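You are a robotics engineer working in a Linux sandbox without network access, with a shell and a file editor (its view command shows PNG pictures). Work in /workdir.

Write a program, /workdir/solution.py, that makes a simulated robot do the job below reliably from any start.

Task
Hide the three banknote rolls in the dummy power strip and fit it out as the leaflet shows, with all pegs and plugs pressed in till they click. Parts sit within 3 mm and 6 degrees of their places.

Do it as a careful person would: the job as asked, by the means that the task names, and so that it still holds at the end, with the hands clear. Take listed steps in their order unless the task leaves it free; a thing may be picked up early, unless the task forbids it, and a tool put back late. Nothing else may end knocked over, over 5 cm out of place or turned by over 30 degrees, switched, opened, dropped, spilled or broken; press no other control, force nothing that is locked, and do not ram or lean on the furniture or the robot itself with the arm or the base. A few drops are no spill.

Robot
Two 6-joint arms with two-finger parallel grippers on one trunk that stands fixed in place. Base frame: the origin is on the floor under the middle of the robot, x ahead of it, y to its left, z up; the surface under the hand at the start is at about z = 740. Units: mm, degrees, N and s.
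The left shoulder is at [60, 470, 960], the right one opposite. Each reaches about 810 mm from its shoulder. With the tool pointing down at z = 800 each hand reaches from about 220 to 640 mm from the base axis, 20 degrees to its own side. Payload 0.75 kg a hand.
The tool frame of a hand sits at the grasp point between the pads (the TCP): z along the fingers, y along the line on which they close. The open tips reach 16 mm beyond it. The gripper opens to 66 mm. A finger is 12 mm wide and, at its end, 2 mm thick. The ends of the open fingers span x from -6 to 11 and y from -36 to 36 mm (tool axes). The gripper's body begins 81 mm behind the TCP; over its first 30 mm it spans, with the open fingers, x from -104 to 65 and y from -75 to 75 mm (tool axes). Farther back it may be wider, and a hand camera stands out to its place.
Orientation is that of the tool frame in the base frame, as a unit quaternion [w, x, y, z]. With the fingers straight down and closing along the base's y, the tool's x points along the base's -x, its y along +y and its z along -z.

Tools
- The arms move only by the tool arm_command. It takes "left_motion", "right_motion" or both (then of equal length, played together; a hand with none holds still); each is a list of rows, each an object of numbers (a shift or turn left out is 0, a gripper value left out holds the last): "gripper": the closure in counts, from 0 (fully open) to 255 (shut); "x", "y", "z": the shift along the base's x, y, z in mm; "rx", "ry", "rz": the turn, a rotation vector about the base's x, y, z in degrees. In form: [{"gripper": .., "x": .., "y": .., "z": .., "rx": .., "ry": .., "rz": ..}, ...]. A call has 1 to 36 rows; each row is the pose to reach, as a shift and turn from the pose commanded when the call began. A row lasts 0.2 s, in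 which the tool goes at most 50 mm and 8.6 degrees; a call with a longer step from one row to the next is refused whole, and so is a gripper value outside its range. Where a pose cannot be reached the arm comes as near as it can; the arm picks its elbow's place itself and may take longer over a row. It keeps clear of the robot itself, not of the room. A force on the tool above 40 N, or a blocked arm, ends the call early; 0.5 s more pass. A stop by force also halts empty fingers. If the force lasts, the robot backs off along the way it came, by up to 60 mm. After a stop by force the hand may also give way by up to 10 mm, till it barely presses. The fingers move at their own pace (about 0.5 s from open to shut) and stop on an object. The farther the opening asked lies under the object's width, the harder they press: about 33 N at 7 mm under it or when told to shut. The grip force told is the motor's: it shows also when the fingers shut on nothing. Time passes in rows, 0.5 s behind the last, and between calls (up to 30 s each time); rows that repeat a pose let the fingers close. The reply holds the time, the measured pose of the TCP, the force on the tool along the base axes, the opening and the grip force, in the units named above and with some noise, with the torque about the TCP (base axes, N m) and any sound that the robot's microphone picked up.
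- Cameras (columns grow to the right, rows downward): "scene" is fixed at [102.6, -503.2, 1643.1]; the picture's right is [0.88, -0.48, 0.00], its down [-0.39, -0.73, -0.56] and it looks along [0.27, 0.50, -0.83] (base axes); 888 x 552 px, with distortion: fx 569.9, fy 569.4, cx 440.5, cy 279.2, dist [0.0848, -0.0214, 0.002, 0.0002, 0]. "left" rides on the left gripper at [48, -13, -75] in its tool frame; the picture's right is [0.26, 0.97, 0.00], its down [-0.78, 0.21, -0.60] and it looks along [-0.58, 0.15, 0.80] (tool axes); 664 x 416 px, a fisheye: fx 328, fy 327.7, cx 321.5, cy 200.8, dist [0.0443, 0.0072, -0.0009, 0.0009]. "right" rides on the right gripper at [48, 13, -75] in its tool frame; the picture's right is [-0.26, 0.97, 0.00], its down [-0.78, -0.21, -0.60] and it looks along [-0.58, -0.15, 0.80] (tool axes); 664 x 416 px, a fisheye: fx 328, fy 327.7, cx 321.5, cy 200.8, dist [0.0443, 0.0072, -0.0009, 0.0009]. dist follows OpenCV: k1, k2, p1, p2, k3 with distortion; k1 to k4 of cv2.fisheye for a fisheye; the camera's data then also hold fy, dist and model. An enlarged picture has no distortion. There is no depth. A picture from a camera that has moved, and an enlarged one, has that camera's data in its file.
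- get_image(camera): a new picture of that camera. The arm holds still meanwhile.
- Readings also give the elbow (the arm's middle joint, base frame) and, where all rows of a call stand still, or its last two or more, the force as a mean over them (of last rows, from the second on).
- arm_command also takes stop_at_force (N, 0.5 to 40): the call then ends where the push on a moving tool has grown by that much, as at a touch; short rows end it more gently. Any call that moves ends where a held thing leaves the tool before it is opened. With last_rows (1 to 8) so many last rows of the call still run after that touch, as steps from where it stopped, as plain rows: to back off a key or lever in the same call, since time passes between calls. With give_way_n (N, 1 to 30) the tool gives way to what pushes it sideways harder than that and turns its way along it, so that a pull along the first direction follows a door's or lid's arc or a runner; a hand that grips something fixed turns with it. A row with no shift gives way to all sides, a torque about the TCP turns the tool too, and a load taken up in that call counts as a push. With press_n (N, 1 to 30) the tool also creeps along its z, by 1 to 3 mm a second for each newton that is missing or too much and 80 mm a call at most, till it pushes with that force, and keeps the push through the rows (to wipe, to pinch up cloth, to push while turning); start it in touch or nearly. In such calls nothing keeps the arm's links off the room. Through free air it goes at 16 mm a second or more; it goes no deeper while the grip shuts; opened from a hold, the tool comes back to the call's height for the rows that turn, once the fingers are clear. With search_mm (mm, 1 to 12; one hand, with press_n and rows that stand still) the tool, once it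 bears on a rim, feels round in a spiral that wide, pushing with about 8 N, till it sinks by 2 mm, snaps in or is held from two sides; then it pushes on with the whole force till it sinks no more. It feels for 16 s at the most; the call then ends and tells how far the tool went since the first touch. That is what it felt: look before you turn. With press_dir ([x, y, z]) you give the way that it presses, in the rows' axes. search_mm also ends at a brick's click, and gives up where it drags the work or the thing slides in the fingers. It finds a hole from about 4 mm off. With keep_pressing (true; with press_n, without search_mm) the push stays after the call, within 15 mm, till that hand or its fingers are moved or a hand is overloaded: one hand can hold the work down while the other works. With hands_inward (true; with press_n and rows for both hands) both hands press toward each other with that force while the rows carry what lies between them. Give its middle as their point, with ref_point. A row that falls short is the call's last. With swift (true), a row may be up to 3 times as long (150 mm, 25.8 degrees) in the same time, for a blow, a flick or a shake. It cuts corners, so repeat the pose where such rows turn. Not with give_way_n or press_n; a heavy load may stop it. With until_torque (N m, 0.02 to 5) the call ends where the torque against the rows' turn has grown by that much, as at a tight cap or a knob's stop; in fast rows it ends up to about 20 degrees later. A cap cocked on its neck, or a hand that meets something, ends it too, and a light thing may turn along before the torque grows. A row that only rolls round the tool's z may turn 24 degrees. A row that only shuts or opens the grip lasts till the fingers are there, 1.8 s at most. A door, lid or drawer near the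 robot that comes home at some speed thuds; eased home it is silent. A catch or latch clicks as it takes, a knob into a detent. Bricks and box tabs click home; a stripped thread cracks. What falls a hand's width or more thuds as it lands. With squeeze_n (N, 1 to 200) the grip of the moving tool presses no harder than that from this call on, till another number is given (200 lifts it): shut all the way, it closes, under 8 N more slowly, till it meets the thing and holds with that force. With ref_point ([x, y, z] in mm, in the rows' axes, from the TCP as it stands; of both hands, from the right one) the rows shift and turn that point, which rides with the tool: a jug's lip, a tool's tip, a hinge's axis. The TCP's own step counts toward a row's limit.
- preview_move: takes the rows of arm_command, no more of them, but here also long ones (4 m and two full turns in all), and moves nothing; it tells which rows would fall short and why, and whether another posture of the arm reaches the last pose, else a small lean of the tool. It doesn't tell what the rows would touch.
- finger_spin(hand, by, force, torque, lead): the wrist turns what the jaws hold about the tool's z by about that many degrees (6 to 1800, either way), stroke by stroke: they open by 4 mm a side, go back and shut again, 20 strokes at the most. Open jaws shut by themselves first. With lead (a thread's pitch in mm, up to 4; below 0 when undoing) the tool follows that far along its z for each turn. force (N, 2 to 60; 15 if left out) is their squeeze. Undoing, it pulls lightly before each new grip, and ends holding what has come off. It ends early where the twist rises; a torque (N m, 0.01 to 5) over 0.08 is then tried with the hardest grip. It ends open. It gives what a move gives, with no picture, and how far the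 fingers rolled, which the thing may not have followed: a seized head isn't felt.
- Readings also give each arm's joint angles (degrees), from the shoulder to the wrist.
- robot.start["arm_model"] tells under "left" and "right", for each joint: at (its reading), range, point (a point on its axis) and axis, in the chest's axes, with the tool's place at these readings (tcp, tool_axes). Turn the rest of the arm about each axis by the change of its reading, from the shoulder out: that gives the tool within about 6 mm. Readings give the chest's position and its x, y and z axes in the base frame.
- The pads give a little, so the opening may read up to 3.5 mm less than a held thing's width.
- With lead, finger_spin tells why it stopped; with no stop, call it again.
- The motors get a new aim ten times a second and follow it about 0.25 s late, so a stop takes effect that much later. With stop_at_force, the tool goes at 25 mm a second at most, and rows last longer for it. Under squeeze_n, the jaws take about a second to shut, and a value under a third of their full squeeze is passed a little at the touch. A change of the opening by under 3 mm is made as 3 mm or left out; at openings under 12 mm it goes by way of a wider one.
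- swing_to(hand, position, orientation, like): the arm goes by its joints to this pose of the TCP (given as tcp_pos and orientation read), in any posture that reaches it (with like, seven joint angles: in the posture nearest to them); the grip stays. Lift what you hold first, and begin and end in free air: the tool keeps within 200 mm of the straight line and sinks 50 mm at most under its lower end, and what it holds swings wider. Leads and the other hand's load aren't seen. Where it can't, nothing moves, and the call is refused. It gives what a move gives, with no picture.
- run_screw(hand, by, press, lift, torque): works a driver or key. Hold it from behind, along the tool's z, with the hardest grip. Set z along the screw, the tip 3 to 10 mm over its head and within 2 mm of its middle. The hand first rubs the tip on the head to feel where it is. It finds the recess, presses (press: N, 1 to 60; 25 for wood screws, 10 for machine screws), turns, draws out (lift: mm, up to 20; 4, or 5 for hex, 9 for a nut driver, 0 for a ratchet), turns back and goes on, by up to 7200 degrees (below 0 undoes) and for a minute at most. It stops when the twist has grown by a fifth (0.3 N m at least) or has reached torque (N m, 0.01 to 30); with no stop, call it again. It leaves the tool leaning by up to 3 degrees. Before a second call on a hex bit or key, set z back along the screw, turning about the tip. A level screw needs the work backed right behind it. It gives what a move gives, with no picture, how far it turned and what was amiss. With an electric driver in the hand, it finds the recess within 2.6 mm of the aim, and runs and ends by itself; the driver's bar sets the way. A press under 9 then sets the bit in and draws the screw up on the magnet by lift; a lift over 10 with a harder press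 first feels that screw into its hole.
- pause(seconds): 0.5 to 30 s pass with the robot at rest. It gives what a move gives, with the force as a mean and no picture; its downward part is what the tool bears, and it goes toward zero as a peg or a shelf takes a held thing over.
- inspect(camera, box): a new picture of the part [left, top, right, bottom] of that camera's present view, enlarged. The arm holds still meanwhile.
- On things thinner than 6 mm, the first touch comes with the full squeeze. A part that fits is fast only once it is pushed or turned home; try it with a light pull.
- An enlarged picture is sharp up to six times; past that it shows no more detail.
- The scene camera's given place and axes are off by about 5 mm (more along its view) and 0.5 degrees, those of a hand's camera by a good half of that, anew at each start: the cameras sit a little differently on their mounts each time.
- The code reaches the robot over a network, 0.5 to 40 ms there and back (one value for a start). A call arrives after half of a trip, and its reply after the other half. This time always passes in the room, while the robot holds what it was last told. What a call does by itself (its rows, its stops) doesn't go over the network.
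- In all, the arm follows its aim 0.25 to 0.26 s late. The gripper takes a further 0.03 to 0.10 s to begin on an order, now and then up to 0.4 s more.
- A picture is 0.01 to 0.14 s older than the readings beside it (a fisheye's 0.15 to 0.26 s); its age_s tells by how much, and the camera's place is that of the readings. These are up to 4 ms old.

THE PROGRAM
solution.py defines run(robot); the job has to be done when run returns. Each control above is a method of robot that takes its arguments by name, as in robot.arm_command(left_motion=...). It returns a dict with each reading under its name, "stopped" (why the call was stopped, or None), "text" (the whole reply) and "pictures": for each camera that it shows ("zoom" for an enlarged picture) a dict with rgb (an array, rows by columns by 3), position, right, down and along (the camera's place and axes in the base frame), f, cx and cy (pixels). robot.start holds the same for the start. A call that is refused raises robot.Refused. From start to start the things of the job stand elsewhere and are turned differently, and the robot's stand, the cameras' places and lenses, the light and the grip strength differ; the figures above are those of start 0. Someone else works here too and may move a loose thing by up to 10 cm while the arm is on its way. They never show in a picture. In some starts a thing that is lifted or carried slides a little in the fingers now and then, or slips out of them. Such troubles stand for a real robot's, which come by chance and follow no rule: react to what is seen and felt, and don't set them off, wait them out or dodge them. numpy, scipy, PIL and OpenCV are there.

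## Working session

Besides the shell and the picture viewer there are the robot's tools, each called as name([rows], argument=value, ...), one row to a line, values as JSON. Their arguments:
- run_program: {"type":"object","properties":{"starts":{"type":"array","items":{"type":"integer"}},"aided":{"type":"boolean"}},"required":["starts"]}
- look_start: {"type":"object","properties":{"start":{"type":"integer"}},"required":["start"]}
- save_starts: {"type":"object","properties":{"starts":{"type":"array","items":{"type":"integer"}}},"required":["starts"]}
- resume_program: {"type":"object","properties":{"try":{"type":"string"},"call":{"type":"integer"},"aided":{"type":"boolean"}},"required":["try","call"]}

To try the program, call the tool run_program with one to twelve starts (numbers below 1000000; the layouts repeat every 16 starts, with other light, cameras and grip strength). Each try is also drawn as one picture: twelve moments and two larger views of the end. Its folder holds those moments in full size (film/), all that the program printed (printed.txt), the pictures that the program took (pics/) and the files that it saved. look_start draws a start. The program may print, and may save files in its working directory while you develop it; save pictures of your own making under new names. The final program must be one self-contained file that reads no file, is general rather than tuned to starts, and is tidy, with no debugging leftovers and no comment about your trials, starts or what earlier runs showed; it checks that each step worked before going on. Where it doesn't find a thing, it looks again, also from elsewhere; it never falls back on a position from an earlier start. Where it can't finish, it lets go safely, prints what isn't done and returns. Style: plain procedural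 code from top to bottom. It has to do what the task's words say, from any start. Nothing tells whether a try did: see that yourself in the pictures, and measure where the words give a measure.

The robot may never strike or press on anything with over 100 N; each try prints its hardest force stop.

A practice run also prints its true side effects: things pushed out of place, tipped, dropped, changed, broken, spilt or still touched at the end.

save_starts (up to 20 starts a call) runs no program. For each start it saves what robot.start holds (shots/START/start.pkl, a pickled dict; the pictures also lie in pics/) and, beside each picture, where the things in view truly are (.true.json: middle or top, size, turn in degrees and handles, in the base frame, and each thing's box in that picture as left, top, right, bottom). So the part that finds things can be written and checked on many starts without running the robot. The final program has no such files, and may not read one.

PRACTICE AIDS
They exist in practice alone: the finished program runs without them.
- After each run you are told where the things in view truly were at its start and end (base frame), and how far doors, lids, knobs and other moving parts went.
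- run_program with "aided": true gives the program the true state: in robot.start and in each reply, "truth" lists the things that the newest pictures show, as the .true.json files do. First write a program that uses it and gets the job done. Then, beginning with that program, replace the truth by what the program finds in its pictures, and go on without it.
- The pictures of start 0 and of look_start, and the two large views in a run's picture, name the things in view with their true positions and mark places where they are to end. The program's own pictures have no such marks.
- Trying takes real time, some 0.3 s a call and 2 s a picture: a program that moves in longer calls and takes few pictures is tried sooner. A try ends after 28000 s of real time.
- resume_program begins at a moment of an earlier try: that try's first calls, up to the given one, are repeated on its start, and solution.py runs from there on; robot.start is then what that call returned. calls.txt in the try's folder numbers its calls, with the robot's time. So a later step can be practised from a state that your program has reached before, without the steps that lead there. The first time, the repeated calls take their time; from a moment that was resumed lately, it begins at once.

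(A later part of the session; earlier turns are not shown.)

```bash
cd /workdir; cat src/f_look.py src/g_space.py
```

```text
# ---------------------------------------------------------------- looking
# A part is a dict of its shape, its pose (None while it is lost) and the covariance of that pose.

PARTS = {}


def body(part):
    return part['shape'], part['pose']


def placed_parts(*but):
    """The parts that lie somewhere known."""
    but = but + tuple(ARM[hand]['load'] for hand in HANDS)
    return [part for part in PARTS.values() if part['pose'] is not None and not any(part is other for other in but)]


def screens_for(*parts):
    """Everything that may hide these parts."""
    return [BOARD] + [body(other) for other in PARTS.values()
                      if other['pose'] is not None and not any(other is part for part in parts)]


def tempered(information, mm=0.15, degrees=0.1):
    """The information, limited by how true the shapes are."""
    return information @ np.linalg.inv(np.eye(6) + spread(mm, degrees) @ information)


def roll_doubt(part, pose):
    """The doubt about a round plug's turn about its own axis, which only its pins show."""
    axis = np.r_[0, 0, 0, pose[:3, 2]]
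    return part['round'] * 10 ** 2 * np.outer(axis, axis)


def narrowed(covariance, information):
    return covariance @ np.linalg.inv(np.eye(6) + information @ covariance)


def place_view(hand, view):
    view.update(pose=tool_pose(hand) @ ARM[hand]['camera'], screens=robot_bodies(hand), camera=hand)
    if ARM[hand]['load'] is not None:
        ARM[hand]['load']['pose'] = tool_pose(hand) @ ARM[hand]['grip']
    return view


def holders(part):
    return [hand for hand in HANDS if ARM[hand]['load'] is part]


def hand_view(hand):
    return place_view(hand, new_view(call('get_image', camera=hand)['pictures'][hand]))


def hand_doubt(hand, point):
    slopes = error_slopes(hand, point)
    return slopes @ ARM[hand]['doubt'] @ slopes.T


def correct_hand(hand, pivot, step, information, covariance):
    """Take the hand's share of a fitted step; the covariance is that of the hand and the fitted bodies together."""
    arm = ARM[hand]
    gain = arm['doubt'] @ error_slopes(hand, pivot).T
    weights = np.linalg.solve(covariance + 1e-9 * np.eye(6), step)
    pose = inverse(motion(pivot, hand_doubt(hand, pivot) @ weights)) @ tool_pose(hand)
    arm['error'] = arm['error'] - gain @ weights
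    arm['error'][LOCAL] += step_between(tool_pose(hand), pose)
    arm['doubt'] = arm['doubt'] - gain @ information @ np.linalg.inv(np.eye(6) + covariance @ information) @ gain.T


def take_bearings(hand, view, *but):
    """Correct the hand's pose by the board and the seated parts in the view. Returns the share that matched."""
    known = [part for part in placed_parts(*but) if part['seated']]
    bodies, pivot, best = [BOARD] + [body(part) for part in known], tool_pose(hand)[:3, 3], None
    for mm, degrees in ((0, 0), (4, 1)):
        covariance = hand_doubt(hand, pivot) + spread(mm, degrees)
        step, information, count, share = fit([view], bodies, screens_for(*known)[1:], pivot, covariance)
        if best is None or share > best[0] + 0.15:
            best = share, step, information, covariance, mm, degrees
        if share > 0.55 or count < 60:
            break
    share, step, information, covariance, mm, degrees = best
    if share > 0.35 and count > 25:
        add_doubt(hand, LOCAL, mm, degrees)
        correct_hand(hand, pivot, step, tempered(information), covariance)
        place_view(hand, view)
    return share


def look(hand, *but):
    view = hand_view(hand)
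    take_bearings(hand, view, *but)
    view['doubt'] = hand_doubt(hand, apply(view['pose'], (0, 0, 150)))
    return view


def observe(part, view):
    """Sharpen the pose of a lying part, and of the hand whose view it is."""
    hand, pivot = view['camera'], part['pose'][:3, 3]
    doubt = part['doubt'] + spread(0.3, 0.3, 0.1, 0.1, 0.1, 0.5)
    covariance = doubt + hand_doubt(hand, pivot)
    step, information, _, _ = fit([view], [body(part)], screens_for(part), pivot, covariance)
    seen, information = inverse(view['pose']) @ nudged(part['pose'], step), tempered(information, 0.2, 0.3)
    correct_hand(hand, pivot, step, information, covariance)
    part['pose'] = place_view(hand, view)['pose'] @ seen
    part['doubt'] = doubt - doubt @ information @ np.linalg.inv(np.eye(6) + covariance @ information) @ doubt


def calibrate_camera(hand, views):
    """Find how the camera sits on the hand from pictures of its open fingers, and the rays along which it sees past them."""
    arm = ARM[hand]
    views = [dict(view, pose=arm['camera'], screens=[]) for view in views]
    pivot = arm['camera'][:3, 3]
    step, _, _, share = fit(views, [(finger_lines(arm['width']), frame())], [], pivot, spread(2.5, 0.3))
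    if share > 0.4:
        arm['camera'] = inverse(motion(pivot, step)) @ arm['camera']
    rays = unit(RANDOM.normal(size=(2500, 3)))
    ends = apply(arm['camera'], 250 * rays[:, None] + 15 * grid((-1, 1), (-1, 1), [0])).reshape(-1, 3)
    clear = in_picture(views[0], ends) & ~hidden(ends, pivot, gripper_bodies(frame(), 66)[1:])
    arm['rays'] = rays[clear.reshape(-1, 4).all(1)]
    return share


def find_board(picture):
    """Place the robot's base frame and the leaflet in the board's frame by a picture of the scene camera."""
    view, best = new_view(picture), None
    camera, bodies = view['pose'], [BOARD, (PARTS['deck']['shape'], PARTS['deck']['homes'][0])]
    for _ in range(5):
        ROBOT['stand'] = stand = shift(-528, -50, -748)
        for covariance in (spread(60, 60, 6, 0.6, 0.6, 1.5), spread(2, 0.3)):
            view['pose'] = stand @ camera
            step, _, _, share = fit([view], bodies, [], np.zeros(3), covariance)
            ROBOT['stand'] = stand = inverse(motion(np.zeros(3), step)) @ stand
            view['screens'] = robot_bodies('scene')
        if best is None or share > best[0]:
            best = share, stand, view['screens']
        if share > 0.65:
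            break
        view['screens'] = []
    share, stand, view['screens'] = best
    view['pose'] = stand @ camera
    ROBOT['stand'] = motion(view['pose'][:3, 3], np.r_[0, 0, 0, step_between(stand, frame())[3:5], 0]) @ stand
    find_leaflet(view)
    ROBOT.pop('heights', None)
    return share > 0.5


def find_leaflet(view):
    guess, best = shift(135, 10, TABLE) @ turn(EY, 32), (0.0, None)
    for _ in range(4):
        step, _, _, share = fit([view], [(LEAFLET, guess)], [], guess[:3, 3], spread(22, 45, 1.5, 0.3, 2.5, 4))
        best = max(best, (share, nudged(guess, step)), key=lambda pair: pair[0])
        if best[0] > 0.75:
            break
    ROBOT['leaflet'] = best[1] if best[0] > 0.45 else shift(100, 10, TABLE) @ turn(EY, 28)


# ---------------------------------------------------------------- free space

CELL = 2.0
MAP_CORNER = np.array([-800.0, -760.0])
MAP_SIZE = (620, 740)


def map_cells(points):
    cell = ((points[..., :2] - MAP_CORNER) / CELL).astype(np.int32)
    return cell[..., 0].clip(0, MAP_SIZE[0] - 1), cell[..., 1].clip(0, MAP_SIZE[1] - 1)


def draw_heights(heights, bodies):
    for corners, planes in zip(*solids_of(bodies)):
        cell = np.stack(map_cells(corners), 1)
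        low, high = cell.min(0), cell.max(0) + 1
        mask = cv2.fillConvexPoly(np.zeros(high - low, np.uint8), cv2.convexHull(np.ascontiguousarray((cell - low)[:, ::-1])), 1)
        x, y = (MAP_CORNER[k] + CELL * (np.arange(low[k], high[k]) + 0.5) for k in (0, 1))
        top = np.full(mask.shape, corners[:, 2].max())
        for a, b, c, d in planes[planes[:, 2] > 0.3]:
            top = np.minimum(top, -(a * x[:, None] + b * y + d) / c)
        patch = heights[low[0]:high[0], low[1]:high[1]]
        patch[:] = np.where(mask > 0, np.maximum(patch, top), patch)
    return heights


def height_map(*but):
    """The height of everything but these parts and the held ones."""
    if 'heights' not in ROBOT:
        room = [BOARD, (LEAFLET, ROBOT['leaflet']), (STAND, ROBOT['stand']), (WALL, frame())]
        ROBOT['heights'] = draw_heights(np.full(MAP_SIZE, TABLE, np.float32), room)
    bodies = [body(part) for part in placed_parts(*but)]
    return draw_heights(ROBOT['heights'].copy(), bodies) if bodies else ROBOT['heights'].copy()


def widened(heights, mm):
    size = 2 * int(round(mm / CELL)) + 1
    return cv2.dilate(heights, cv2.getStructuringElement(cv2.MORPH_ELLIPSE, (size, size)))


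def skin(shape, pitch, margin=0.0):
    """Points on the surface of a shape whose solids have eight corners each, blown up by the margin."""
    points = []
    for corners in shape['corners'][:, :8]:
        corners = (corners + margin * np.sign(corners - corners.mean(0))).reshape(2, 2, 2, 3)
        counts = [2 + int(length(np.diff(corners, axis=k)).max() / pitch) for k in range(3)]
        shares = grid(*[np.linspace(0, 1, count) for count in counts])
        weights = np.stack([1 - shares, shares], -1)[np.any(shares % 1 == 0, 1)]
        points.append(np.einsum('ni,nj,nk,ijkl->nl', weights[:, 0], weights[:, 1], weights[:, 2], corners))
    return np.vstack(points)


FINGER_SKIN = np.vstack([skin({'corners': FINGERS[1]['corners'][:1]}, 5.5), skin({'corners': FINGERS[1]['corners'][1:]}, 14, 1.5)])
PALM_SKIN = np.vstack([skin(PALM, 30, 4), skin(LENS, 24, 3)])
PALM_CORNERS = np.vstack([skin(PALM, 200, 4), skin(LENS, 200, 3)])


def gripper_points(width, rough=False):
    finger, palm = (FINGERS[1]['corners'][:, :8].reshape(-1, 3), PALM_CORNERS) if rough else (FINGER_SKIN, PALM_SKIN)
    finger = finger + (0, width / 2, 0)
    return np.vstack([finger, finger * (1, -1, 1), palm])


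def headroom(heights, poses, points):
    """For each pose, the least height of the points above the map."""
    moved = points.astype(np.float32) @ np.swapaxes(poses[..., :3, :3], -1, -2).astype(np.float32)
    moved += poses[..., None, :3, 3].astype(np.float32)
    return np.min(moved[..., 2] - heights[map_cells(moved)], -1)


def strain(hand, poses, slack=0):
    """How awkward each tool pose is for the arm; infinite where a joint passes its bounds by more than the slack."""
    q = backward(hand, inverse(stand_pose(hand)) @ poses)[0]
    margins = np.stack([q[..., 0] + 45, 95 - q[..., 0], q[..., 1] + 30, 69.5 - q[..., 1], 168 - q[..., 2], 165 - np.abs(q[..., 3]),
                        q[..., 4] - 14, 120 - q[..., 4], 165 - np.abs(q[..., 5]), 1.2 * (q[..., 2] - 33)], -1)
    cost = np.sum(np.square(np.clip(1 - margins / 25, 0, 1)), -1) * 0.4 + np.abs(q[..., 3]) / 600 + np.abs(q[..., 5]) / 900
    return np.where((margins.min(-1) > -slack) & (q[..., 1] < 70.3), cost + np.maximum(0, q[..., 1] - 67.5) / 2, np.inf)


def hand_points(hand):
    """Points of the gripper and of what it holds, in the tool's frame."""
    arm = ARM[hand]
    held = [] if arm['load'] is None else [apply(arm['grip'], np.vstack([arm['load']['points'], arm['load']['shape']['faces'][:, :3]]))]
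    return np.vstack([gripper_points(arm['width'])] + held)


def raised(hand, pose, height):
    """Joint angles for the pose lifted by the height, drawn in toward the shoulder where the reach ends."""
    pose = shift(0, 0, height) @ pose
    for _ in range(int(height / 6)):
        if joints_for(hand, pose)[2] > 42:
            break
        pose = shift(3 * unit((apply(stand_pose(hand), ARM[hand]['shoulder']) - pose[:3, 3]) * (1, 1, 0))) @ pose
    return joints_for(hand, pose)


def route(hand, goal):
    """Joint waypoints to the goal, as low as the things on the way allow."""
    heights, points, start = widened(height_map(), 8), hand_points(hand), tool_pose(hand)
    best = None
    for level, homeward in itertools.product((0, 45, 70, 100, 140, 190, 250), (0, 0.4)):
        path = [raised(hand, pose, max(0, level - pose[2, 3])) for pose in (start, goal)]
        path.insert(1, (1 - homeward) * np.mean(path, 0) + homeward * HOME)
        count = 3 + int(length(path[2] - path[0]) / 5)
        poses = np.array([tool_pose(hand, q) for a, b in zip(path, path[1:]) for q in np.linspace(a, b, count)])
        away = np.minimum(length(poses[:, :2, 3] - start[:2, 3]), length(poses[:, :2, 3] - goal[:2, 3]))
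        slack = np.min(headroom(heights, poses, points) - np.minimum(22, 4 + away / 2))
        if best is None or slack > best[0]:
            best = slack, level, path
        if slack > 0:
            break
    _, level, path = best
    rise, fall = ([raised(hand, pose, height) for height in np.arange(0, level - pose[2, 3], 25)] for pose in (start, goal))
    return rise[1:] + path + fall[::-1]


def travel(hand, goal, **options):
    follow({hand: route(hand, goal)}, **options)


HOME = np.array([25.0, -15, 100, 0, 85, 0])


def park(hand):
    if length(ARM[hand]['joints'] - HOME) > 5:
        travel(hand, tool_pose(hand, HOME))


def other(hand):
    return HANDS[1 - HANDS.index(hand)]


def viewpoint(hand, point, gap, direction=EZ):
    """A free pose from which the hand's camera looks at the point from about that direction, and its cost."""
    poses = np.array([shift(point) @ turn(EZ, yaw) @ turn(EY, -tilt) @ DOWNWARD for yaw in range(0, 360, 20) for tilt in range(-50, 51, 10)])
    poses = np.concatenate([poses @ shift(5, 0, -gap - more) for more in (0, 40, 90, 150)])
    cameras = poses[:, :3, :3] @ ARM[hand]['camera'][:3, 3] + poses[:, :3, 3]
    costs = strain(hand, poses) + 4 * (1 - unit(cameras - point) @ direction) + length(cameras - point) / 150
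    costs[headroom(widened(height_map(), 14), poses, gripper_points(66)) < 25] = np.inf
    return costs.min(), hand, poses[np.argmin(costs)]
```

```bash
cd /workdir; cat src/h_find.py
```

```text
# ---------------------------------------------------------------- finding the parts

FLAT = spread(2.5, 2.5, 0.4, 0.7, 0.7, 6)
LEANING = spread(3, 3, 4, 7, 7, 6)
BOARD_TINT = {}
TABLE_TOP = grid(np.arange(-290, 330, 4), np.arange(-560, 620, 4), [0])


def colour_gains(view):
    """For each pixel of the picture at half size and each colour, from -1 (surely not it) to 1 (surely it)."""
    if 'gains' not in view:
        logs = np.log(cv2.resize(view['rgb'], None, fx=0.5, fy=0.5, interpolation=cv2.INTER_AREA) + 10)
        faces = visible_faces(view, [BOARD], screens_for()[1:])
        faces = faces[faces[:, 6] == COLOURS.index('board')]
        if len(faces) > 12 or view['camera'] not in BOARD_TINT:
            BOARD_TINT[view['camera']] = np.median(sample(logs, project(view, faces[:, :3]) / 2), 0)
        red, green, blue = np.moveaxis(logs - BOARD_TINT[view['camera']], -1, 0)
        features = red - green, blue - green, (red + green + blue) / 3
        fits = np.array([-4 * np.log1p(sum(((f - m) / s) ** 2 for f, m, s in zip(features, tint, tint[3:])) / 6)
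                         - float(np.log(np.prod(tint[3:]))) for tint in TINTS.values()])
        view['gains'] = np.tanh((fits - fits.max(0) + 2) / 1.5)
    return view['gains']


def agreement(view, bodies, screens, blur, moves=np.zeros((1, 2))):
    """How well the bodies' colours and edges agree with the picture, for each move (pixels) of them.

    Returns the mean for the colours, the area seen, the mean for the edges and the length seen.
    """
    faces, edges, gains = visible_faces(view, bodies, screens), visible_edges(view, bodies, screens), colour_gains(view)
    pixels, across = edge_pixels(view, edges)
    colour = gains[(faces[:, 6].astype(int),) + cells(gains[0], (project(view, faces[:, :3]) + moves[:, None]) / 2 - 0.25)]
    area, outline = faces[:, 7].sum() + 1e-6, edges[:, 6].sum() + 1e-6
    return colour @ faces[:, 7] / area, area, on_edges(view, pixels + moves[:, None], across, blur) @ edges[:, 6] / outline, outline


def merit(colour, area, edge, outline):
    return colour * area + 12 * (edge - 0.4) * outline


def screens_before(view, point, radius, screens):
    """The solids that reach into the line of sight to the ball round the point, as one body, and the view without its own."""
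    colour_gains(view)
    edge_distances(view)
    corners, planes = solids_of(screens + view['screens'])
    eye, centres = view['pose'][:3, 3], corners.mean(1)
    share = np.clip((centres - eye) @ (point - eye) / length(point - eye) ** 2, 0, 1)
    near = length(eye + share[:, None] * (point - eye) - centres) < radius + length(corners - centres[:, None]).max(1)
    return [({'corners': corners[near], 'planes': planes[near]}, frame())], dict(view, screens=[])


def level(pose):
    """The pose laid flat at the height of the board."""
    return shift(pose[:2, 3], 0) @ turn(EZ, np.degrees(np.arctan2(pose[1, 0], pose[0, 0])))


def ground(points):
    """The height of the board or the table under the points."""
    return np.where((np.abs(points[..., 0] + 75) < 159) & (np.abs(points[..., 1]) < 419), 0.0, TABLE)


def shows(view, points):
    """Which points are in the picture, near enough and not behind the robot or the leaflet."""
    eye = view['pose'][:3, 3]
    shown = in_picture(view, points) & (length(points - eye) < 420)
    shown[shown] = ~hidden(points[shown], eye, view['screens'] + [(LEAFLET, ROBOT['leaflet'])])
    return shown


def views_of(part, point, views):
    """The few views that show the place best."""
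    around = point + 0.7 * part['radius'] * grid((-1, 0, 1), (-1, 0, 1), [0])
    worths = np.array([shows(view, around).mean() ** 2 * pixels_per_mm(view, point) for view in views])
    return [views[k] for k in np.argsort(-worths)[:3] if worths[k] > 0.25 * worths.max()]


def likely_spots(part, colour, views, raised_up):
    """Places on the ground, or on top of other things, where a colour of the part shows that nothing known explains."""
    heights, floor = height_map(part)[map_cells(TABLE_TOP)], ground(TABLE_TOP)
    spots = TABLE_TOP + np.outer(heights if raised_up else floor, EZ)
    middles = spots + apply(part['rests'][0], part['middle'])
    alike = [body(other) for other in placed_parts(part) if colour in other['shape']['faces'][:, 6] or other['name'] == 'deck']
    alike += [(BASE, frame())] * (COLOURS[colour] in ('white', 'black'))
    total, count = np.zeros((2, len(spots)), np.float32)
    for view in views:
        gains, eye = colour_gains(view), view['pose'][:3, 3]
        shown = np.nonzero(view['shown'])[0]
        pixels = cells(gains[0], project(view, middles[shown]) / 2)
        gain = gains[colour][pixels].clip(0)
        if COLOURS[colour] == 'white':
            gain *= np.where(floor[shown] < 0, 0.6, 1) * (1.3 - 0.5 * gains[COLOURS.index('grey')][pixels].clip(0))
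        some = middles[shown[gain > 0]]
        gain[gain > 0] *= ~hidden(some + 60 * unit(some - eye), eye, alike + view['screens'] + [(LEAFLET, ROBOT['leaflet'])])
        total[shown] += gain
        count[shown] += 1
    gain = (total / (count + 0.3)).reshape(len(set(TABLE_TOP[:, 0])), -1)
    size = np.sqrt(np.sum(part['shape']['faces'][part['shape']['faces'][:, 6] == colour, 7])) / 28
    blobs = cv2.GaussianBlur(gain, (0, 0), size) - 0.8 * cv2.GaussianBlur(gain, (0, 0), 3 * size)
    peaks = ((blobs == cv2.dilate(blobs, np.ones((9, 9)))) & (blobs > 0.05)).ravel()
    peaks &= (heights < 65) & ((heights > floor + 1) == raised_up) & (spots[:, 0] > ROBOT['stand'][0, 3] + 200)
    return list(zip(blobs.ravel()[peaks], spots[peaks]))


def rough_poses(part, view, spot, screens, count):
    """The resting poses near the spot that agree best with the view."""
    middle = spot + apply(part['rests'][0], part['middle'])
    offsets = grid(*[np.arange(-15, 16, 3)] * 2, [0])
    moves = project(view, middle + offsets) - project(view, middle)
    screens, view = screens_before(view, middle, part['radius'], screens)
    found = []
    for k, rest in enumerate(part['rests']):
        folds = len(part['twins']) if abs(rest[2, 2]) > 0.999 else 1
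        for yaw in np.arange(0, 360 / folds, 15):
            pose = shift(spot) @ turn(EZ, yaw) @ rest
            merits = merit(*agreement(view, [(part['shape'], pose)], screens, 2 * pixels_per_mm(view, middle), moves))
            found.append((merits.max() * (1 - 0.1 * (k > 0)), shift(offsets[np.argmax(merits)]) @ pose))
    return [pose for _, pose in sorted(found, key=lambda pair: -pair[0])[:count]]


def rating(part, pose, views, screens):
    """The merit of the pose, how much of the part is in view and the quality (up to 1) of the match."""
    faces, moves = moved_samples(pose, part['shape']['faces']), grid(*[(0, -1.2, 1.2) if len(views) > 1 else (0,)] * 2)
    sums, seen = np.zeros(4), 0
    for view in views:
        blur, eye = max(1.3, 0.8 * pixels_per_mm(view, pose[:3, 3])), view['pose'][:3, 3]
        colour, area, edge, outline = agreement(view, [(part['shape'], pose)], screens, blur, moves)
        sums += colour.max() * area, area, edge.max() * outline, outline
        sight = unit(eye - faces[:, :3])
        outer = ~hidden(faces[:, :3] + 1.5 * sight, eye, [(part['shape'], pose)])
        seen = max(seen, area / np.sum(faces[:, 7] * np.sum(sight * faces[:, 3:6], 1).clip(1e-3) * outer))
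    colour, edge = sums[0] / sums[1], sums[2] / sums[3]
    return merit(colour, sums[1], edge, sums[3]), seen, 0.4 * colour + 0.6 * (edge - 0.3) / 0.55


def best_of(part, views, guesses, screens, doubts=(FLAT, LEANING)):
    """Fit each guess and keep the best, as a dict of its pose, doubt and rating."""
    results = []
    for kind in doubts[:2 if part['sites'] else 1]:
        for guess in guesses:
            doubt = kind + roll_doubt(part, guess)
            covariance = doubt + views[0]['doubt'] / len(views)
            step = fit(views, [(part['shape'], guess)], screens, guess[:3, 3], covariance)[0]
            worth, seen, quality = rating(part, nudged(guess, step), views, screens)
            results.append({'merit': worth - 0.06 * abs(worth) * (kind is LEANING), 'seen': seen, 'quality': quality,
                            'pose': nudged(guess, doubt @ np.linalg.solve(covariance, step)), 'guess': guess, 'doubt': doubt})
        results.sort(key=lambda result: -result['merit'])
        guesses = [result['guess'] for result in results[:3]]
    return results[0]


def certainty(result):
    return result['quality'] * min(1, result['seen'] / 0.5) if result else 0


def is_vacant(part, pose):
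    """Whether no other part is known to lie there."""
    middle = apply(pose, part['middle'])
    return all(length(apply(other['pose'], other['middle']) - middle) > min(part['radius'], other['radius'], 25) * 0.85
               for other in placed_parts(part) if other['sites'] and part['sites'])


def search(part, views):
    """Look for the part in the views. Returns the best result, which may be a poor one, or None."""
    screens, results = screens_for(part), []
    homes = [pose for pose in [part['last']] + part['homes'] if pose is not None and is_vacant(part, pose)]
    for pose in homes:
        some = views_of(part, apply(pose, part['middle']), views)
        if some and (pose is part['last'] or rating(part, pose, some, screens)[2] > 0.1):
            results.append(best_of(part, some, [pose], screens))
    some = [] if part['sites'] else views_of(part, homes[0][:3, 3], views)
    if some and not any(certainty(result) > 0.7 for result in results):
        guesses = [shift(offset) @ level(homes[0]) for offset in grid(range(-75, 76, 25), range(-100, 101, 25), [0])]
        rough = best_of(part, some[:1], guesses, screens, [spread(10, 10, 0.5, 0.3, 0.3, 3)])
        results.append(best_of(part, some, [rough['pose']], screens))
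    for raised_up in (False, True) if part['sites'] else ():
        spots = [pair for colour in part['colours'] for pair in likely_spots(part, colour, views, raised_up)]
        for _, spot in sorted(spots, key=lambda pair: -pair[0])[:4]:
            some = views_of(part, spot + 10 * EZ, views)
            if some and not any(certainty(result) > 0.85 - 0.2 * raised_up for result in results):
                results.append(best_of(part, some, rough_poses(part, some[0], spot, screens, 6), screens))
    heights, middles = height_map(part), [apply(result['pose'], part['middle']) for result in results]
    return max((result for result, middle in zip(results, middles)
                if not part['sites'] or heights[map_cells(middle)] < middle[2] and is_vacant(part, result['pose'])),
               key=certainty, default=None)


def adopt(part, result):
    """Take the result as the part's pose, in the one of its look-alike turns that is nearest to the last pose."""
    twins = list(part['twins']) + [turn(EX, 180) @ twin for twin in part['twins'] if part['name'].startswith('roll')]
    last = next(pose for pose in [part['last']] + part['homes'] + [frame()] if pose is not None)
    part['pose'] = part['last'] = max((result['pose'] @ twin for twin in twins), key=lambda pose: np.sum(pose[:3, :3] * last[:3, :3]))
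    part['doubt'] = result['doubt']


def lose(part):
    part.update(last=part['last'] if part['pose'] is None else part['pose'], pose=None, seated=False)


def clear_for(hand, pose):
    """Park the other hand unless it is far from where this one goes."""
    there = tool_pose(other(hand))[:3, 3]
    if SIDE[hand] * (pose[1, 3] - there[1]) < 380 or SIDE[hand] * (tool_pose(hand)[1, 3] - there[1]) < 380:
        park(other(hand))


def look_from(hand, pose):
    clear_for(hand, pose)
    travel(hand, pose, width=66)
    view = look(hand)
    view['shown'] = shows(view, TABLE_TOP + 10 * EZ)
    return view


def look_round(wanted, views):
    """Add the view that shows the most of the wanted places which the views have not shown well yet."""
    rows = len(set(TABLE_TOP[:, 0]))
    for view in views:
        wanted = wanted * (1 - 0.65 * cv2.erode(view['shown'].reshape(rows, -1).astype(np.uint8), np.ones((9, 9))).ravel())
    worth = np.zeros(MAP_SIZE, np.float32)
    worth[map_cells(TABLE_TOP)] = wanted * (height_map()[map_cells(TABLE_TOP)] < 65)
    worth = cv2.blur(worth, (6, 6))
    turns = np.array([turn(EZ, yaw) @ turn(EY, tilt) @ DOWNWARD for yaw in range(0, 360, 45) for tilt in (-30, -10, 10)])
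    poses = np.concatenate([shift(place) @ turns for place in grid(range(-240, 161, 80), range(-440, 441, 80), [190])])
    poses = poses[headroom(widened(height_map(), 14), poses, gripper_points(66, True)) > 30]
    gains = []
    for hand in HANDS:
        cameras = poses @ ARM[hand]['camera']
        rays = ARM[hand]['rays'] @ np.swapaxes(cameras[:, :3, :3], 1, 2)
        ranges = cameras[:, 2:3, 3] / np.maximum(-rays[..., 2], 0.1)
        hits = cameras[:, None, :3, 3] + rays * ranges[..., None]
        gains.append(np.sum(worth[map_cells(hits)] * ranges * (ranges < 400), 1) / (1 + strain(hand, poses) / 2))
    k, best = np.unravel_index(np.argmax(gains), np.shape(gains))
    views.append(look_from(HANDS[k], poses[best]))


def assign(parts, views, least):
    """Adopt the poses found for the parts, the surest first, so that no part is taken for another."""
    results = {part['name']: search(part, views) for part in parts if part['pose'] is None}
    while any(certainty(result) > least for result in results.values()):
        part = PARTS[max(results, key=lambda name: certainty(results[name]))]
        say('   found', part['name'], results[part['name']]['quality'], results[part['name']]['seen'], results[part['name']]['pose'][:3, 3])
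        adopt(part, results.pop(part['name']))
        for name, result in results.items():
            if result and not is_vacant(PARTS[name], result['pose']):
                results[name] = search(PARTS[name], views)


def look_for(parts, views, rounds):
    """Look round, with so many views in each round, until all the parts are found; first where they were last."""
    wanted = np.where((np.abs(TABLE_TOP[:, 0] + 60) < 210) & (np.abs(TABLE_TOP[:, 1]) < 450), 1, 0.25)
    if len(parts) == 1 and parts[0]['last'] is not None:
        wanted = wanted + 12 * np.exp(-(length(TABLE_TOP[:, :2] - parts[0]['last'][:2, 3]) / 110) ** 2)
    for k, count in enumerate(rounds):
        for _ in range(count):
            look_round(wanted, views)
        assign([part for part in parts if not part['sites']], views, 0.6)
        assign(parts, views, 0.65 if k + 1 < len(rounds) else 0.5)
        if all(part['pose'] is not None for part in parts):
            break


def survey():
    """Find all the parts that are neither seated nor held."""
    loose = [part for part in PARTS.values() if not part['seated'] and not holders(part)]
    for part in loose:
        lose(part)
    look_for(loose, [], (14, 4, 4))


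def locate(part):
    """Make sure of the part's pose from close by, and look for it if it has gone. Returns whether it is found."""
    views = []
    for attempt in range(4):
        if part['pose'] is None:
            look_for([part], views, (2, 2, 4, 4, 4))
        if part['pose'] is None:
            return False
        middle, axis = apply(part['pose'], part['middle']), part['pose'][:3, 2]
        slant = 0.6 * axis * (1, 1, 0) + 0.3 * attempt * unit(RANDOM.normal(size=3)) * (1, 1, 0)
        cost, hand, pose = min((viewpoint(hand, middle, 75 if part['sites'] else 150, unit(EZ - slant)) for hand in HANDS),
                               key=lambda choice: choice[0])
        if cost == np.inf:
            return True
        views.append(look_from(hand, pose))
        result = recognise(part, views[-1])
        say('   close', part['name'], result['quality'], result['seen'])
        if certainty(result) < 0.55:
            lose(part)
            result = search(part, views[-1:])
        if certainty(result) > 0.55:
            adopt(part, result)
            observe(part, views[-1])
            if length(apply(part['pose'], part['middle']) - middle) < 25:
                return True
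    return part['pose'] is not None


def recognise(part, view):
    """The best of the part's supposed pose and of the other ways in which it may rest at that place."""
    screens, guesses = screens_for(part), [part['pose']]
    result = best_of(part, [view], guesses, screens)
    if not part['sites'] or in_mouth(part) and certainty(result) > 0.65:
        return result
    middle, lowest = apply(part['pose'], part['middle']), apply(part['pose'], part['points'])[:, 2].min()
    spot = np.r_[middle[:2], ground(middle) if lowest < 4 else lowest]
    return best_of(part, [view], guesses + rough_poses(part, view, spot, screens, 6), screens)
```

```bash
cd /workdir; cat src/i_plan.py
```

```text
# ---------------------------------------------------------------- choosing grasps
# A grasp is the tool's pose in the part's frame. Where no one grasp serves both to take a part and to seat it,
# the part is put down on the way, turned or within the other hand's reach, and taken anew.

ROOMS = (0, 2, 4, 8)
ROOM_COSTS = np.array([1.6, 0.7, 0.25, 0, np.inf])
RELAY_COST = 1.5


def grasps_of(part, skews=((0, 0),)):
    """The grasps (by kind and by the part's look-alike turns), their widths and their costs.

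    A skew turns the jaws off the faces, about the tool's x and z.
    """
    if skews not in part:
        found = []
        for (height, line, width, bite), angle in itertools.product(part['sites'], range(0, 360, 5 if len(skews) == 1 else 10)):
            sideways = unit(np.cross(line, EX if line[2] else EZ))
            grasp = frame(np.c_[sideways, line, np.cross(sideways, line)], height * EZ) @ turn(EY, angle) @ shift(0, 0, bite)
            points = apply(grasp @ shift(-PINCH), gripper_points(width + 3))
            points = points[length(points - part['middle']) < part['radius']]
            if not np.any(np.all(part['shape']['planes'] @ np.c_[points, np.ones(len(points))].T < 0, 1)):
                for about_x, about_z in skews:
                    skew = np.radians(np.hypot(about_x, about_z))
                    found.append((part['twins'] @ grasp @ turn(EX, about_x) @ turn(EZ, about_z) @ shift(-PINCH),
                                  round(width + (width * 0.4 + 6) * skew),
                                  abs(height - part['middle'][2]) / 60 + abs(line[2]) + 6 * skew - bite / 10))
        part[skews] = [np.array(column) for column in zip(*found)]
    return part[skews]


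def room_maps(*but):
    heights = height_map(*but)
    return [widened(heights, room) for room in ROOMS]


def tool_costs(hand, tools, widths, maps, rough=False, drop=0.0, slack=0):
    """For tool poses and the widths held: their costs, the room round the fingers and the height needed above them.

    With a drop, the tool may stay that much higher.
    """
    costs, grades, lifts = np.full(tools.shape[:-2], np.inf), np.full(tools.shape[:-2], -1), np.zeros(tools.shape[:-2])
    upright = (tools[..., 2, 2] < -0.35) & (np.abs(tools[..., 2, 1]) < 0.6 + slack / 60)
    costs[upright] = strain(hand, tools[upright], slack) + 1.2 * (1 + tools[upright][:, 2, 2]) + 3 * tools[upright][:, 2, 1] ** 2
    for width in np.unique(widths):
        points, chosen = gripper_points(width + 4, rough), np.isfinite(costs) & (widths == width)
        for grade, heights in enumerate(maps):
            lift = np.zeros(costs.shape)
            lift[chosen] = np.maximum(0, 1.2 - slack / 4 - headroom(heights, tools[chosen], points))
            chosen &= lift <= drop
            better = chosen & (ROOM_COSTS[grade] + 0.2 * lift < ROOM_COSTS[grades] + 0.2 * lifts)
            grades[better], lifts[better] = grade, lift[better]
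    return costs + ROOM_COSTS[grades] + 0.2 * lifts, np.take(ROOMS, grades), lifts


def seat_pose(part):
    """Where the part belongs, going by the true pose of the part under it once that is seated."""
    under = PARTS.get(part['under'])
    return part['seat'] if under is None else (under['pose'] if under['seated'] else seat_pose(under)) @ part['seat']


def seat_costs(part, hand, grasps, widths, maps, slack=0):
    tools = seat_pose(part) @ grasps
    costs, rooms, lifts = tool_costs(hand, tools, widths, maps, drop=part['drop'], slack=slack)
    sight = unit(tools[..., :3, :3] @ (ARM[hand]['camera'][:3, 3] - PINCH))
    tip_hidden = np.maximum(0, sight[..., 2] - 0.9) * part['name'].endswith('peg')
    return costs + 0.8 * (1 - sight[..., 2]) + 15 * tip_hidden, rooms, lifts


def free_spots(part, heights):
    """A few places on the board where there is room for the part."""
    points = grid(np.arange(-200, 60, 10), np.arange(-380, 381, 10), [0])
    free = cv2.distanceTransform((heights == 0).astype(np.uint8), cv2.DIST_L2, 5)[map_cells(points)] * CELL
    costs = length(points[:, :2] - ROBOT['stand'][:2, 3] - (380, 0)) - 3 * np.minimum(free, 55)
    costs[free < min(part['radius'] + 4, free.max())] = np.inf
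    spots = []
    while len(spots) < 6 and np.isfinite(costs.min()):
        spots.append(points[np.argmin(costs)])
        costs[length(points - spots[-1]) < 75] = np.inf
    return spots


def relay_poses(part, heights):
    """Poses in which the part can be put down on the way; a roll is laid in a pocket of the deck."""
    if part['name'].startswith('roll') and PARTS['deck']['pose'] is not None:
        return np.array([PARTS['deck']['pose'] @ shift(0, y, 16) @ turn(EZ, yaw) @ part['rests'][0]
                         for y in range(-135, 136, 54) for yaw in range(0, 360, 180)])
    rests = [rest for rest in part['rests'] if min(abs(rest[2, 2]), 1 - abs(rest[2, 2])) < 0.15]
    return np.array([shift(spot) @ turn(EZ, yaw) @ rest for spot in free_spots(part, heights) for rest in rests for yaw in range(0, 360, 30)])


def relay_plan(part, maps):
    """The relay poses, the cost of going on from each, and each hand's cost of going on with each kind of grasp."""
    grasps, widths, own = grasps_of(part)
    to_seat = {hand: np.min([seat_costs(part, hand, grasps, widths[:, None], maps, slack)[0] + 2 * slack for slack in (0, 2)], (0, 2))
               for hand in HANDS}
    relays = relay_poses(part, maps[0]).astype(np.float32)
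    there = {hand: np.concatenate([tool_costs(hand, some[:, None, None] @ grasps.astype(np.float32), widths[:, None], maps[2:3], True)[0].min(-1)
                                   for some in np.array_split(relays, 6)]) - ROOM_COSTS[0] for hand in HANDS}
    holding = to_seat
    for _ in range(3):
        onward = RELAY_COST + np.min([there[hand] + own + holding[hand] for hand in HANDS], (0, 2))
        holding = {hand: np.minimum(to_seat[hand], np.min(there[hand] + onward[:, None], 0, initial=np.inf)) for hand in HANDS}
    return relays, onward, holding


def choose_grasp(part, due=True):
    """The grasp (by hand), the width and the finger room with which to take the part; None if there is no way."""
    maps = room_maps(part)
    holding = relay_plan(part, maps)[2]
    if due and np.isinf(list(holding.values())).all():
        return None
    skews = tuple((x, z) for x in (0, 14, -14) for z in (0, 13, -13, 25, -25) if abs(x) + abs(z) < 30)
    for (grasps, widths, own), slack in ((grasps_of(part), 0), (grasps_of(part), 4), (grasps_of(part, skews), 4)):
        to_take = [tool_costs(hand, part['pose'] @ grasps, widths[:, None], maps, slack=slack) for hand in HANDS]
        totals = np.array([costs + (own + (np.minimum(holding[hand], 50) if len(own) == len(holding[hand]) else 0))[:, None]
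                           for hand, (costs, _, _) in zip(HANDS, to_take)])
        totals += part['setbacks'] * RANDOM.uniform(0, 0.4, totals.shape)
        k, kind, twin = np.unravel_index(np.argmin(totals), totals.shape)
        if totals.min() < 50:
            return {'grasps': {HANDS[k]: grasps[kind, twin]}, 'width': widths[kind], 'room': to_take[k][1][kind, twin],
                    'skew': len(own) != len(holding['left']), 'cost': totals.min()}
    return None


def choose_ends(part):
    """The grasps with which both hands carry a long part near its ends, to its seat or via a better place; None if there is no way."""
    maps, width, height = room_maps(part), np.array(58.0), part['points'][:, 2].max() - 3.5
    relays = [shift(spot) for spot in grid(range(-185, -79, 35), range(-80, 81, 40), [0])
              if headroom(maps[3], shift(spot), grid(range(-30, 31, 6), range(-162, 163, 6), [1])) > 0]
    choices = grid((108, 135, 153), range(0, -56, -5), (90, -90))
    grasps, costs = {}, {}
    for hand, side in SIDE.items():
        grasps[hand] = np.array([shift(0, side * y, height) @ turn(EX, side * lean) @ turn(EZ, yaw) @ DOWNWARD @ shift(-PINCH)
                                 for y, lean, yaw in choices])
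        own = 0.02 * np.maximum(0, 190 - side * (grasps[hand] @ (0, 0, -120, 1))[:, 1]) + 0.4 * (choices[:, 0] > 140)
        to_seat = np.min([seat_costs(part, hand, grasps[hand], width, maps, slack)[0] + 2 * slack for slack in (0, 2)], 0)
        there = [tool_costs(hand, relay @ grasps[hand], width, maps)[0] for relay in relays]
        onward = [to_seat] + [some + np.min(own + some + to_seat) for some in there]
        costs[hand] = own + tool_costs(hand, part['pose'] @ grasps[hand], width, maps, slack=4)[0] + np.array(onward)
    totals = sum(costs[hand].min(1) for hand in HANDS)
    k = np.argmin(totals)
    if totals[k] == np.inf:
        return None
    part['via'] = ([None] + relays)[k]
    return {'grasps': {hand: grasps[hand][np.argmin(costs[hand][k])] for hand in HANDS}, 'width': 58, 'room': 8, 'skew': False, 'cost': totals[k]}


def any_place(part, hand, heights):
    """A free place to which the held part can be lowered, however it sits in the fingers."""
    tools = np.array([shift(spot) @ turn(EZ, yaw) @ turn(EY, tilt) @ DOWNWARD
                      for spot in free_spots(part, heights) for yaw in range(0, 360, 30) for tilt in range(-45, 46, 15)])
    tools[:, 2, 3] += 1.5 - headroom(heights, tools, hand_points(hand))
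    poses = tools @ ARM[hand]['grip']
    pose = poses[np.argmin(strain(hand, tools) + (poses @ np.r_[part['middle'], 1])[:, 2] / 5)]
    return {'pose': pose, 'seat': False, 'twin': frame(), 'room': 8, 'lift': 0, 'cost': 100}


def choose_place(part, due):
    """Where to put the held part: its pose, whether that is its seat, the finger room and the height to let go from."""
    if not part['sites']:
        direct = part['via'] is None
        return {'pose': part['last'] if direct else part['via'], 'seat': due and direct, 'twin': frame(), 'room': 8, 'lift': 0, 'cost': 0}
    hand, maps = holders(part)[0], room_maps()
    grasps, width = part['twins'] @ inverse(ARM[hand]['grip']), np.array(ARM[hand]['width'] + 1)
    relays, onward, _ = relay_plan(part, maps)
    seat = seat_costs(part, hand, grasps, width, maps, 4)
    relay = tool_costs(hand, relays[:, None] @ grasps, width, maps, drop=6, slack=4)
    costs, rooms, lifts = (np.vstack([a, b]) for a, b in zip(seat, relay))
    costs[0] += 0 if due else np.inf
    costs[1:] += np.minimum(onward, 50)[:, None] + 0.5 * relay[2]
    k, twin = np.unravel_index(np.argmin(costs), costs.shape)
    if costs.min() == np.inf:
        return any_place(part, hand, maps[2])
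    return {'pose': relays[k - 1], 'seat': k == 0, 'twin': part['twins'][twin], 'room': rooms[k, twin], 'lift': lifts[k, twin], 'cost': costs.min()}


def cost_after(part, earlier):
    """The cost of taking and seating the part once the earlier parts are in their seats."""
    if part['pose'] is None or part['seated']:
        return 0
    poses = [other['pose'] for other in earlier]
    for other in earlier:
        other['pose'] = other['pose'] if other['seated'] else seat_pose(other)
    plan = choose_grasp(part)
    for other, pose in zip(earlier, poses):
        other['pose'] = pose
    return 100 if plan is None else plan['cost']


def best_order(row):
    """The order in which the parts of a row of seats are least in each other's way."""
    if len(row) < 4:
        return row
    costs, totals = {}, {}
    for order in itertools.permutations(range(len(row))):
        keys = [(k, tuple(j for j in (k - 1, k + 1) if j in order[:n])) for n, k in enumerate(order)]
        for k, beside in set(keys) - set(costs):
            costs[k, beside] = cost_after(row[k], [row[j] for j in beside])
        totals[order] = sum(costs[key] for key in keys)
    return [row[k] for k in min(totals, key=totals.get)]
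```

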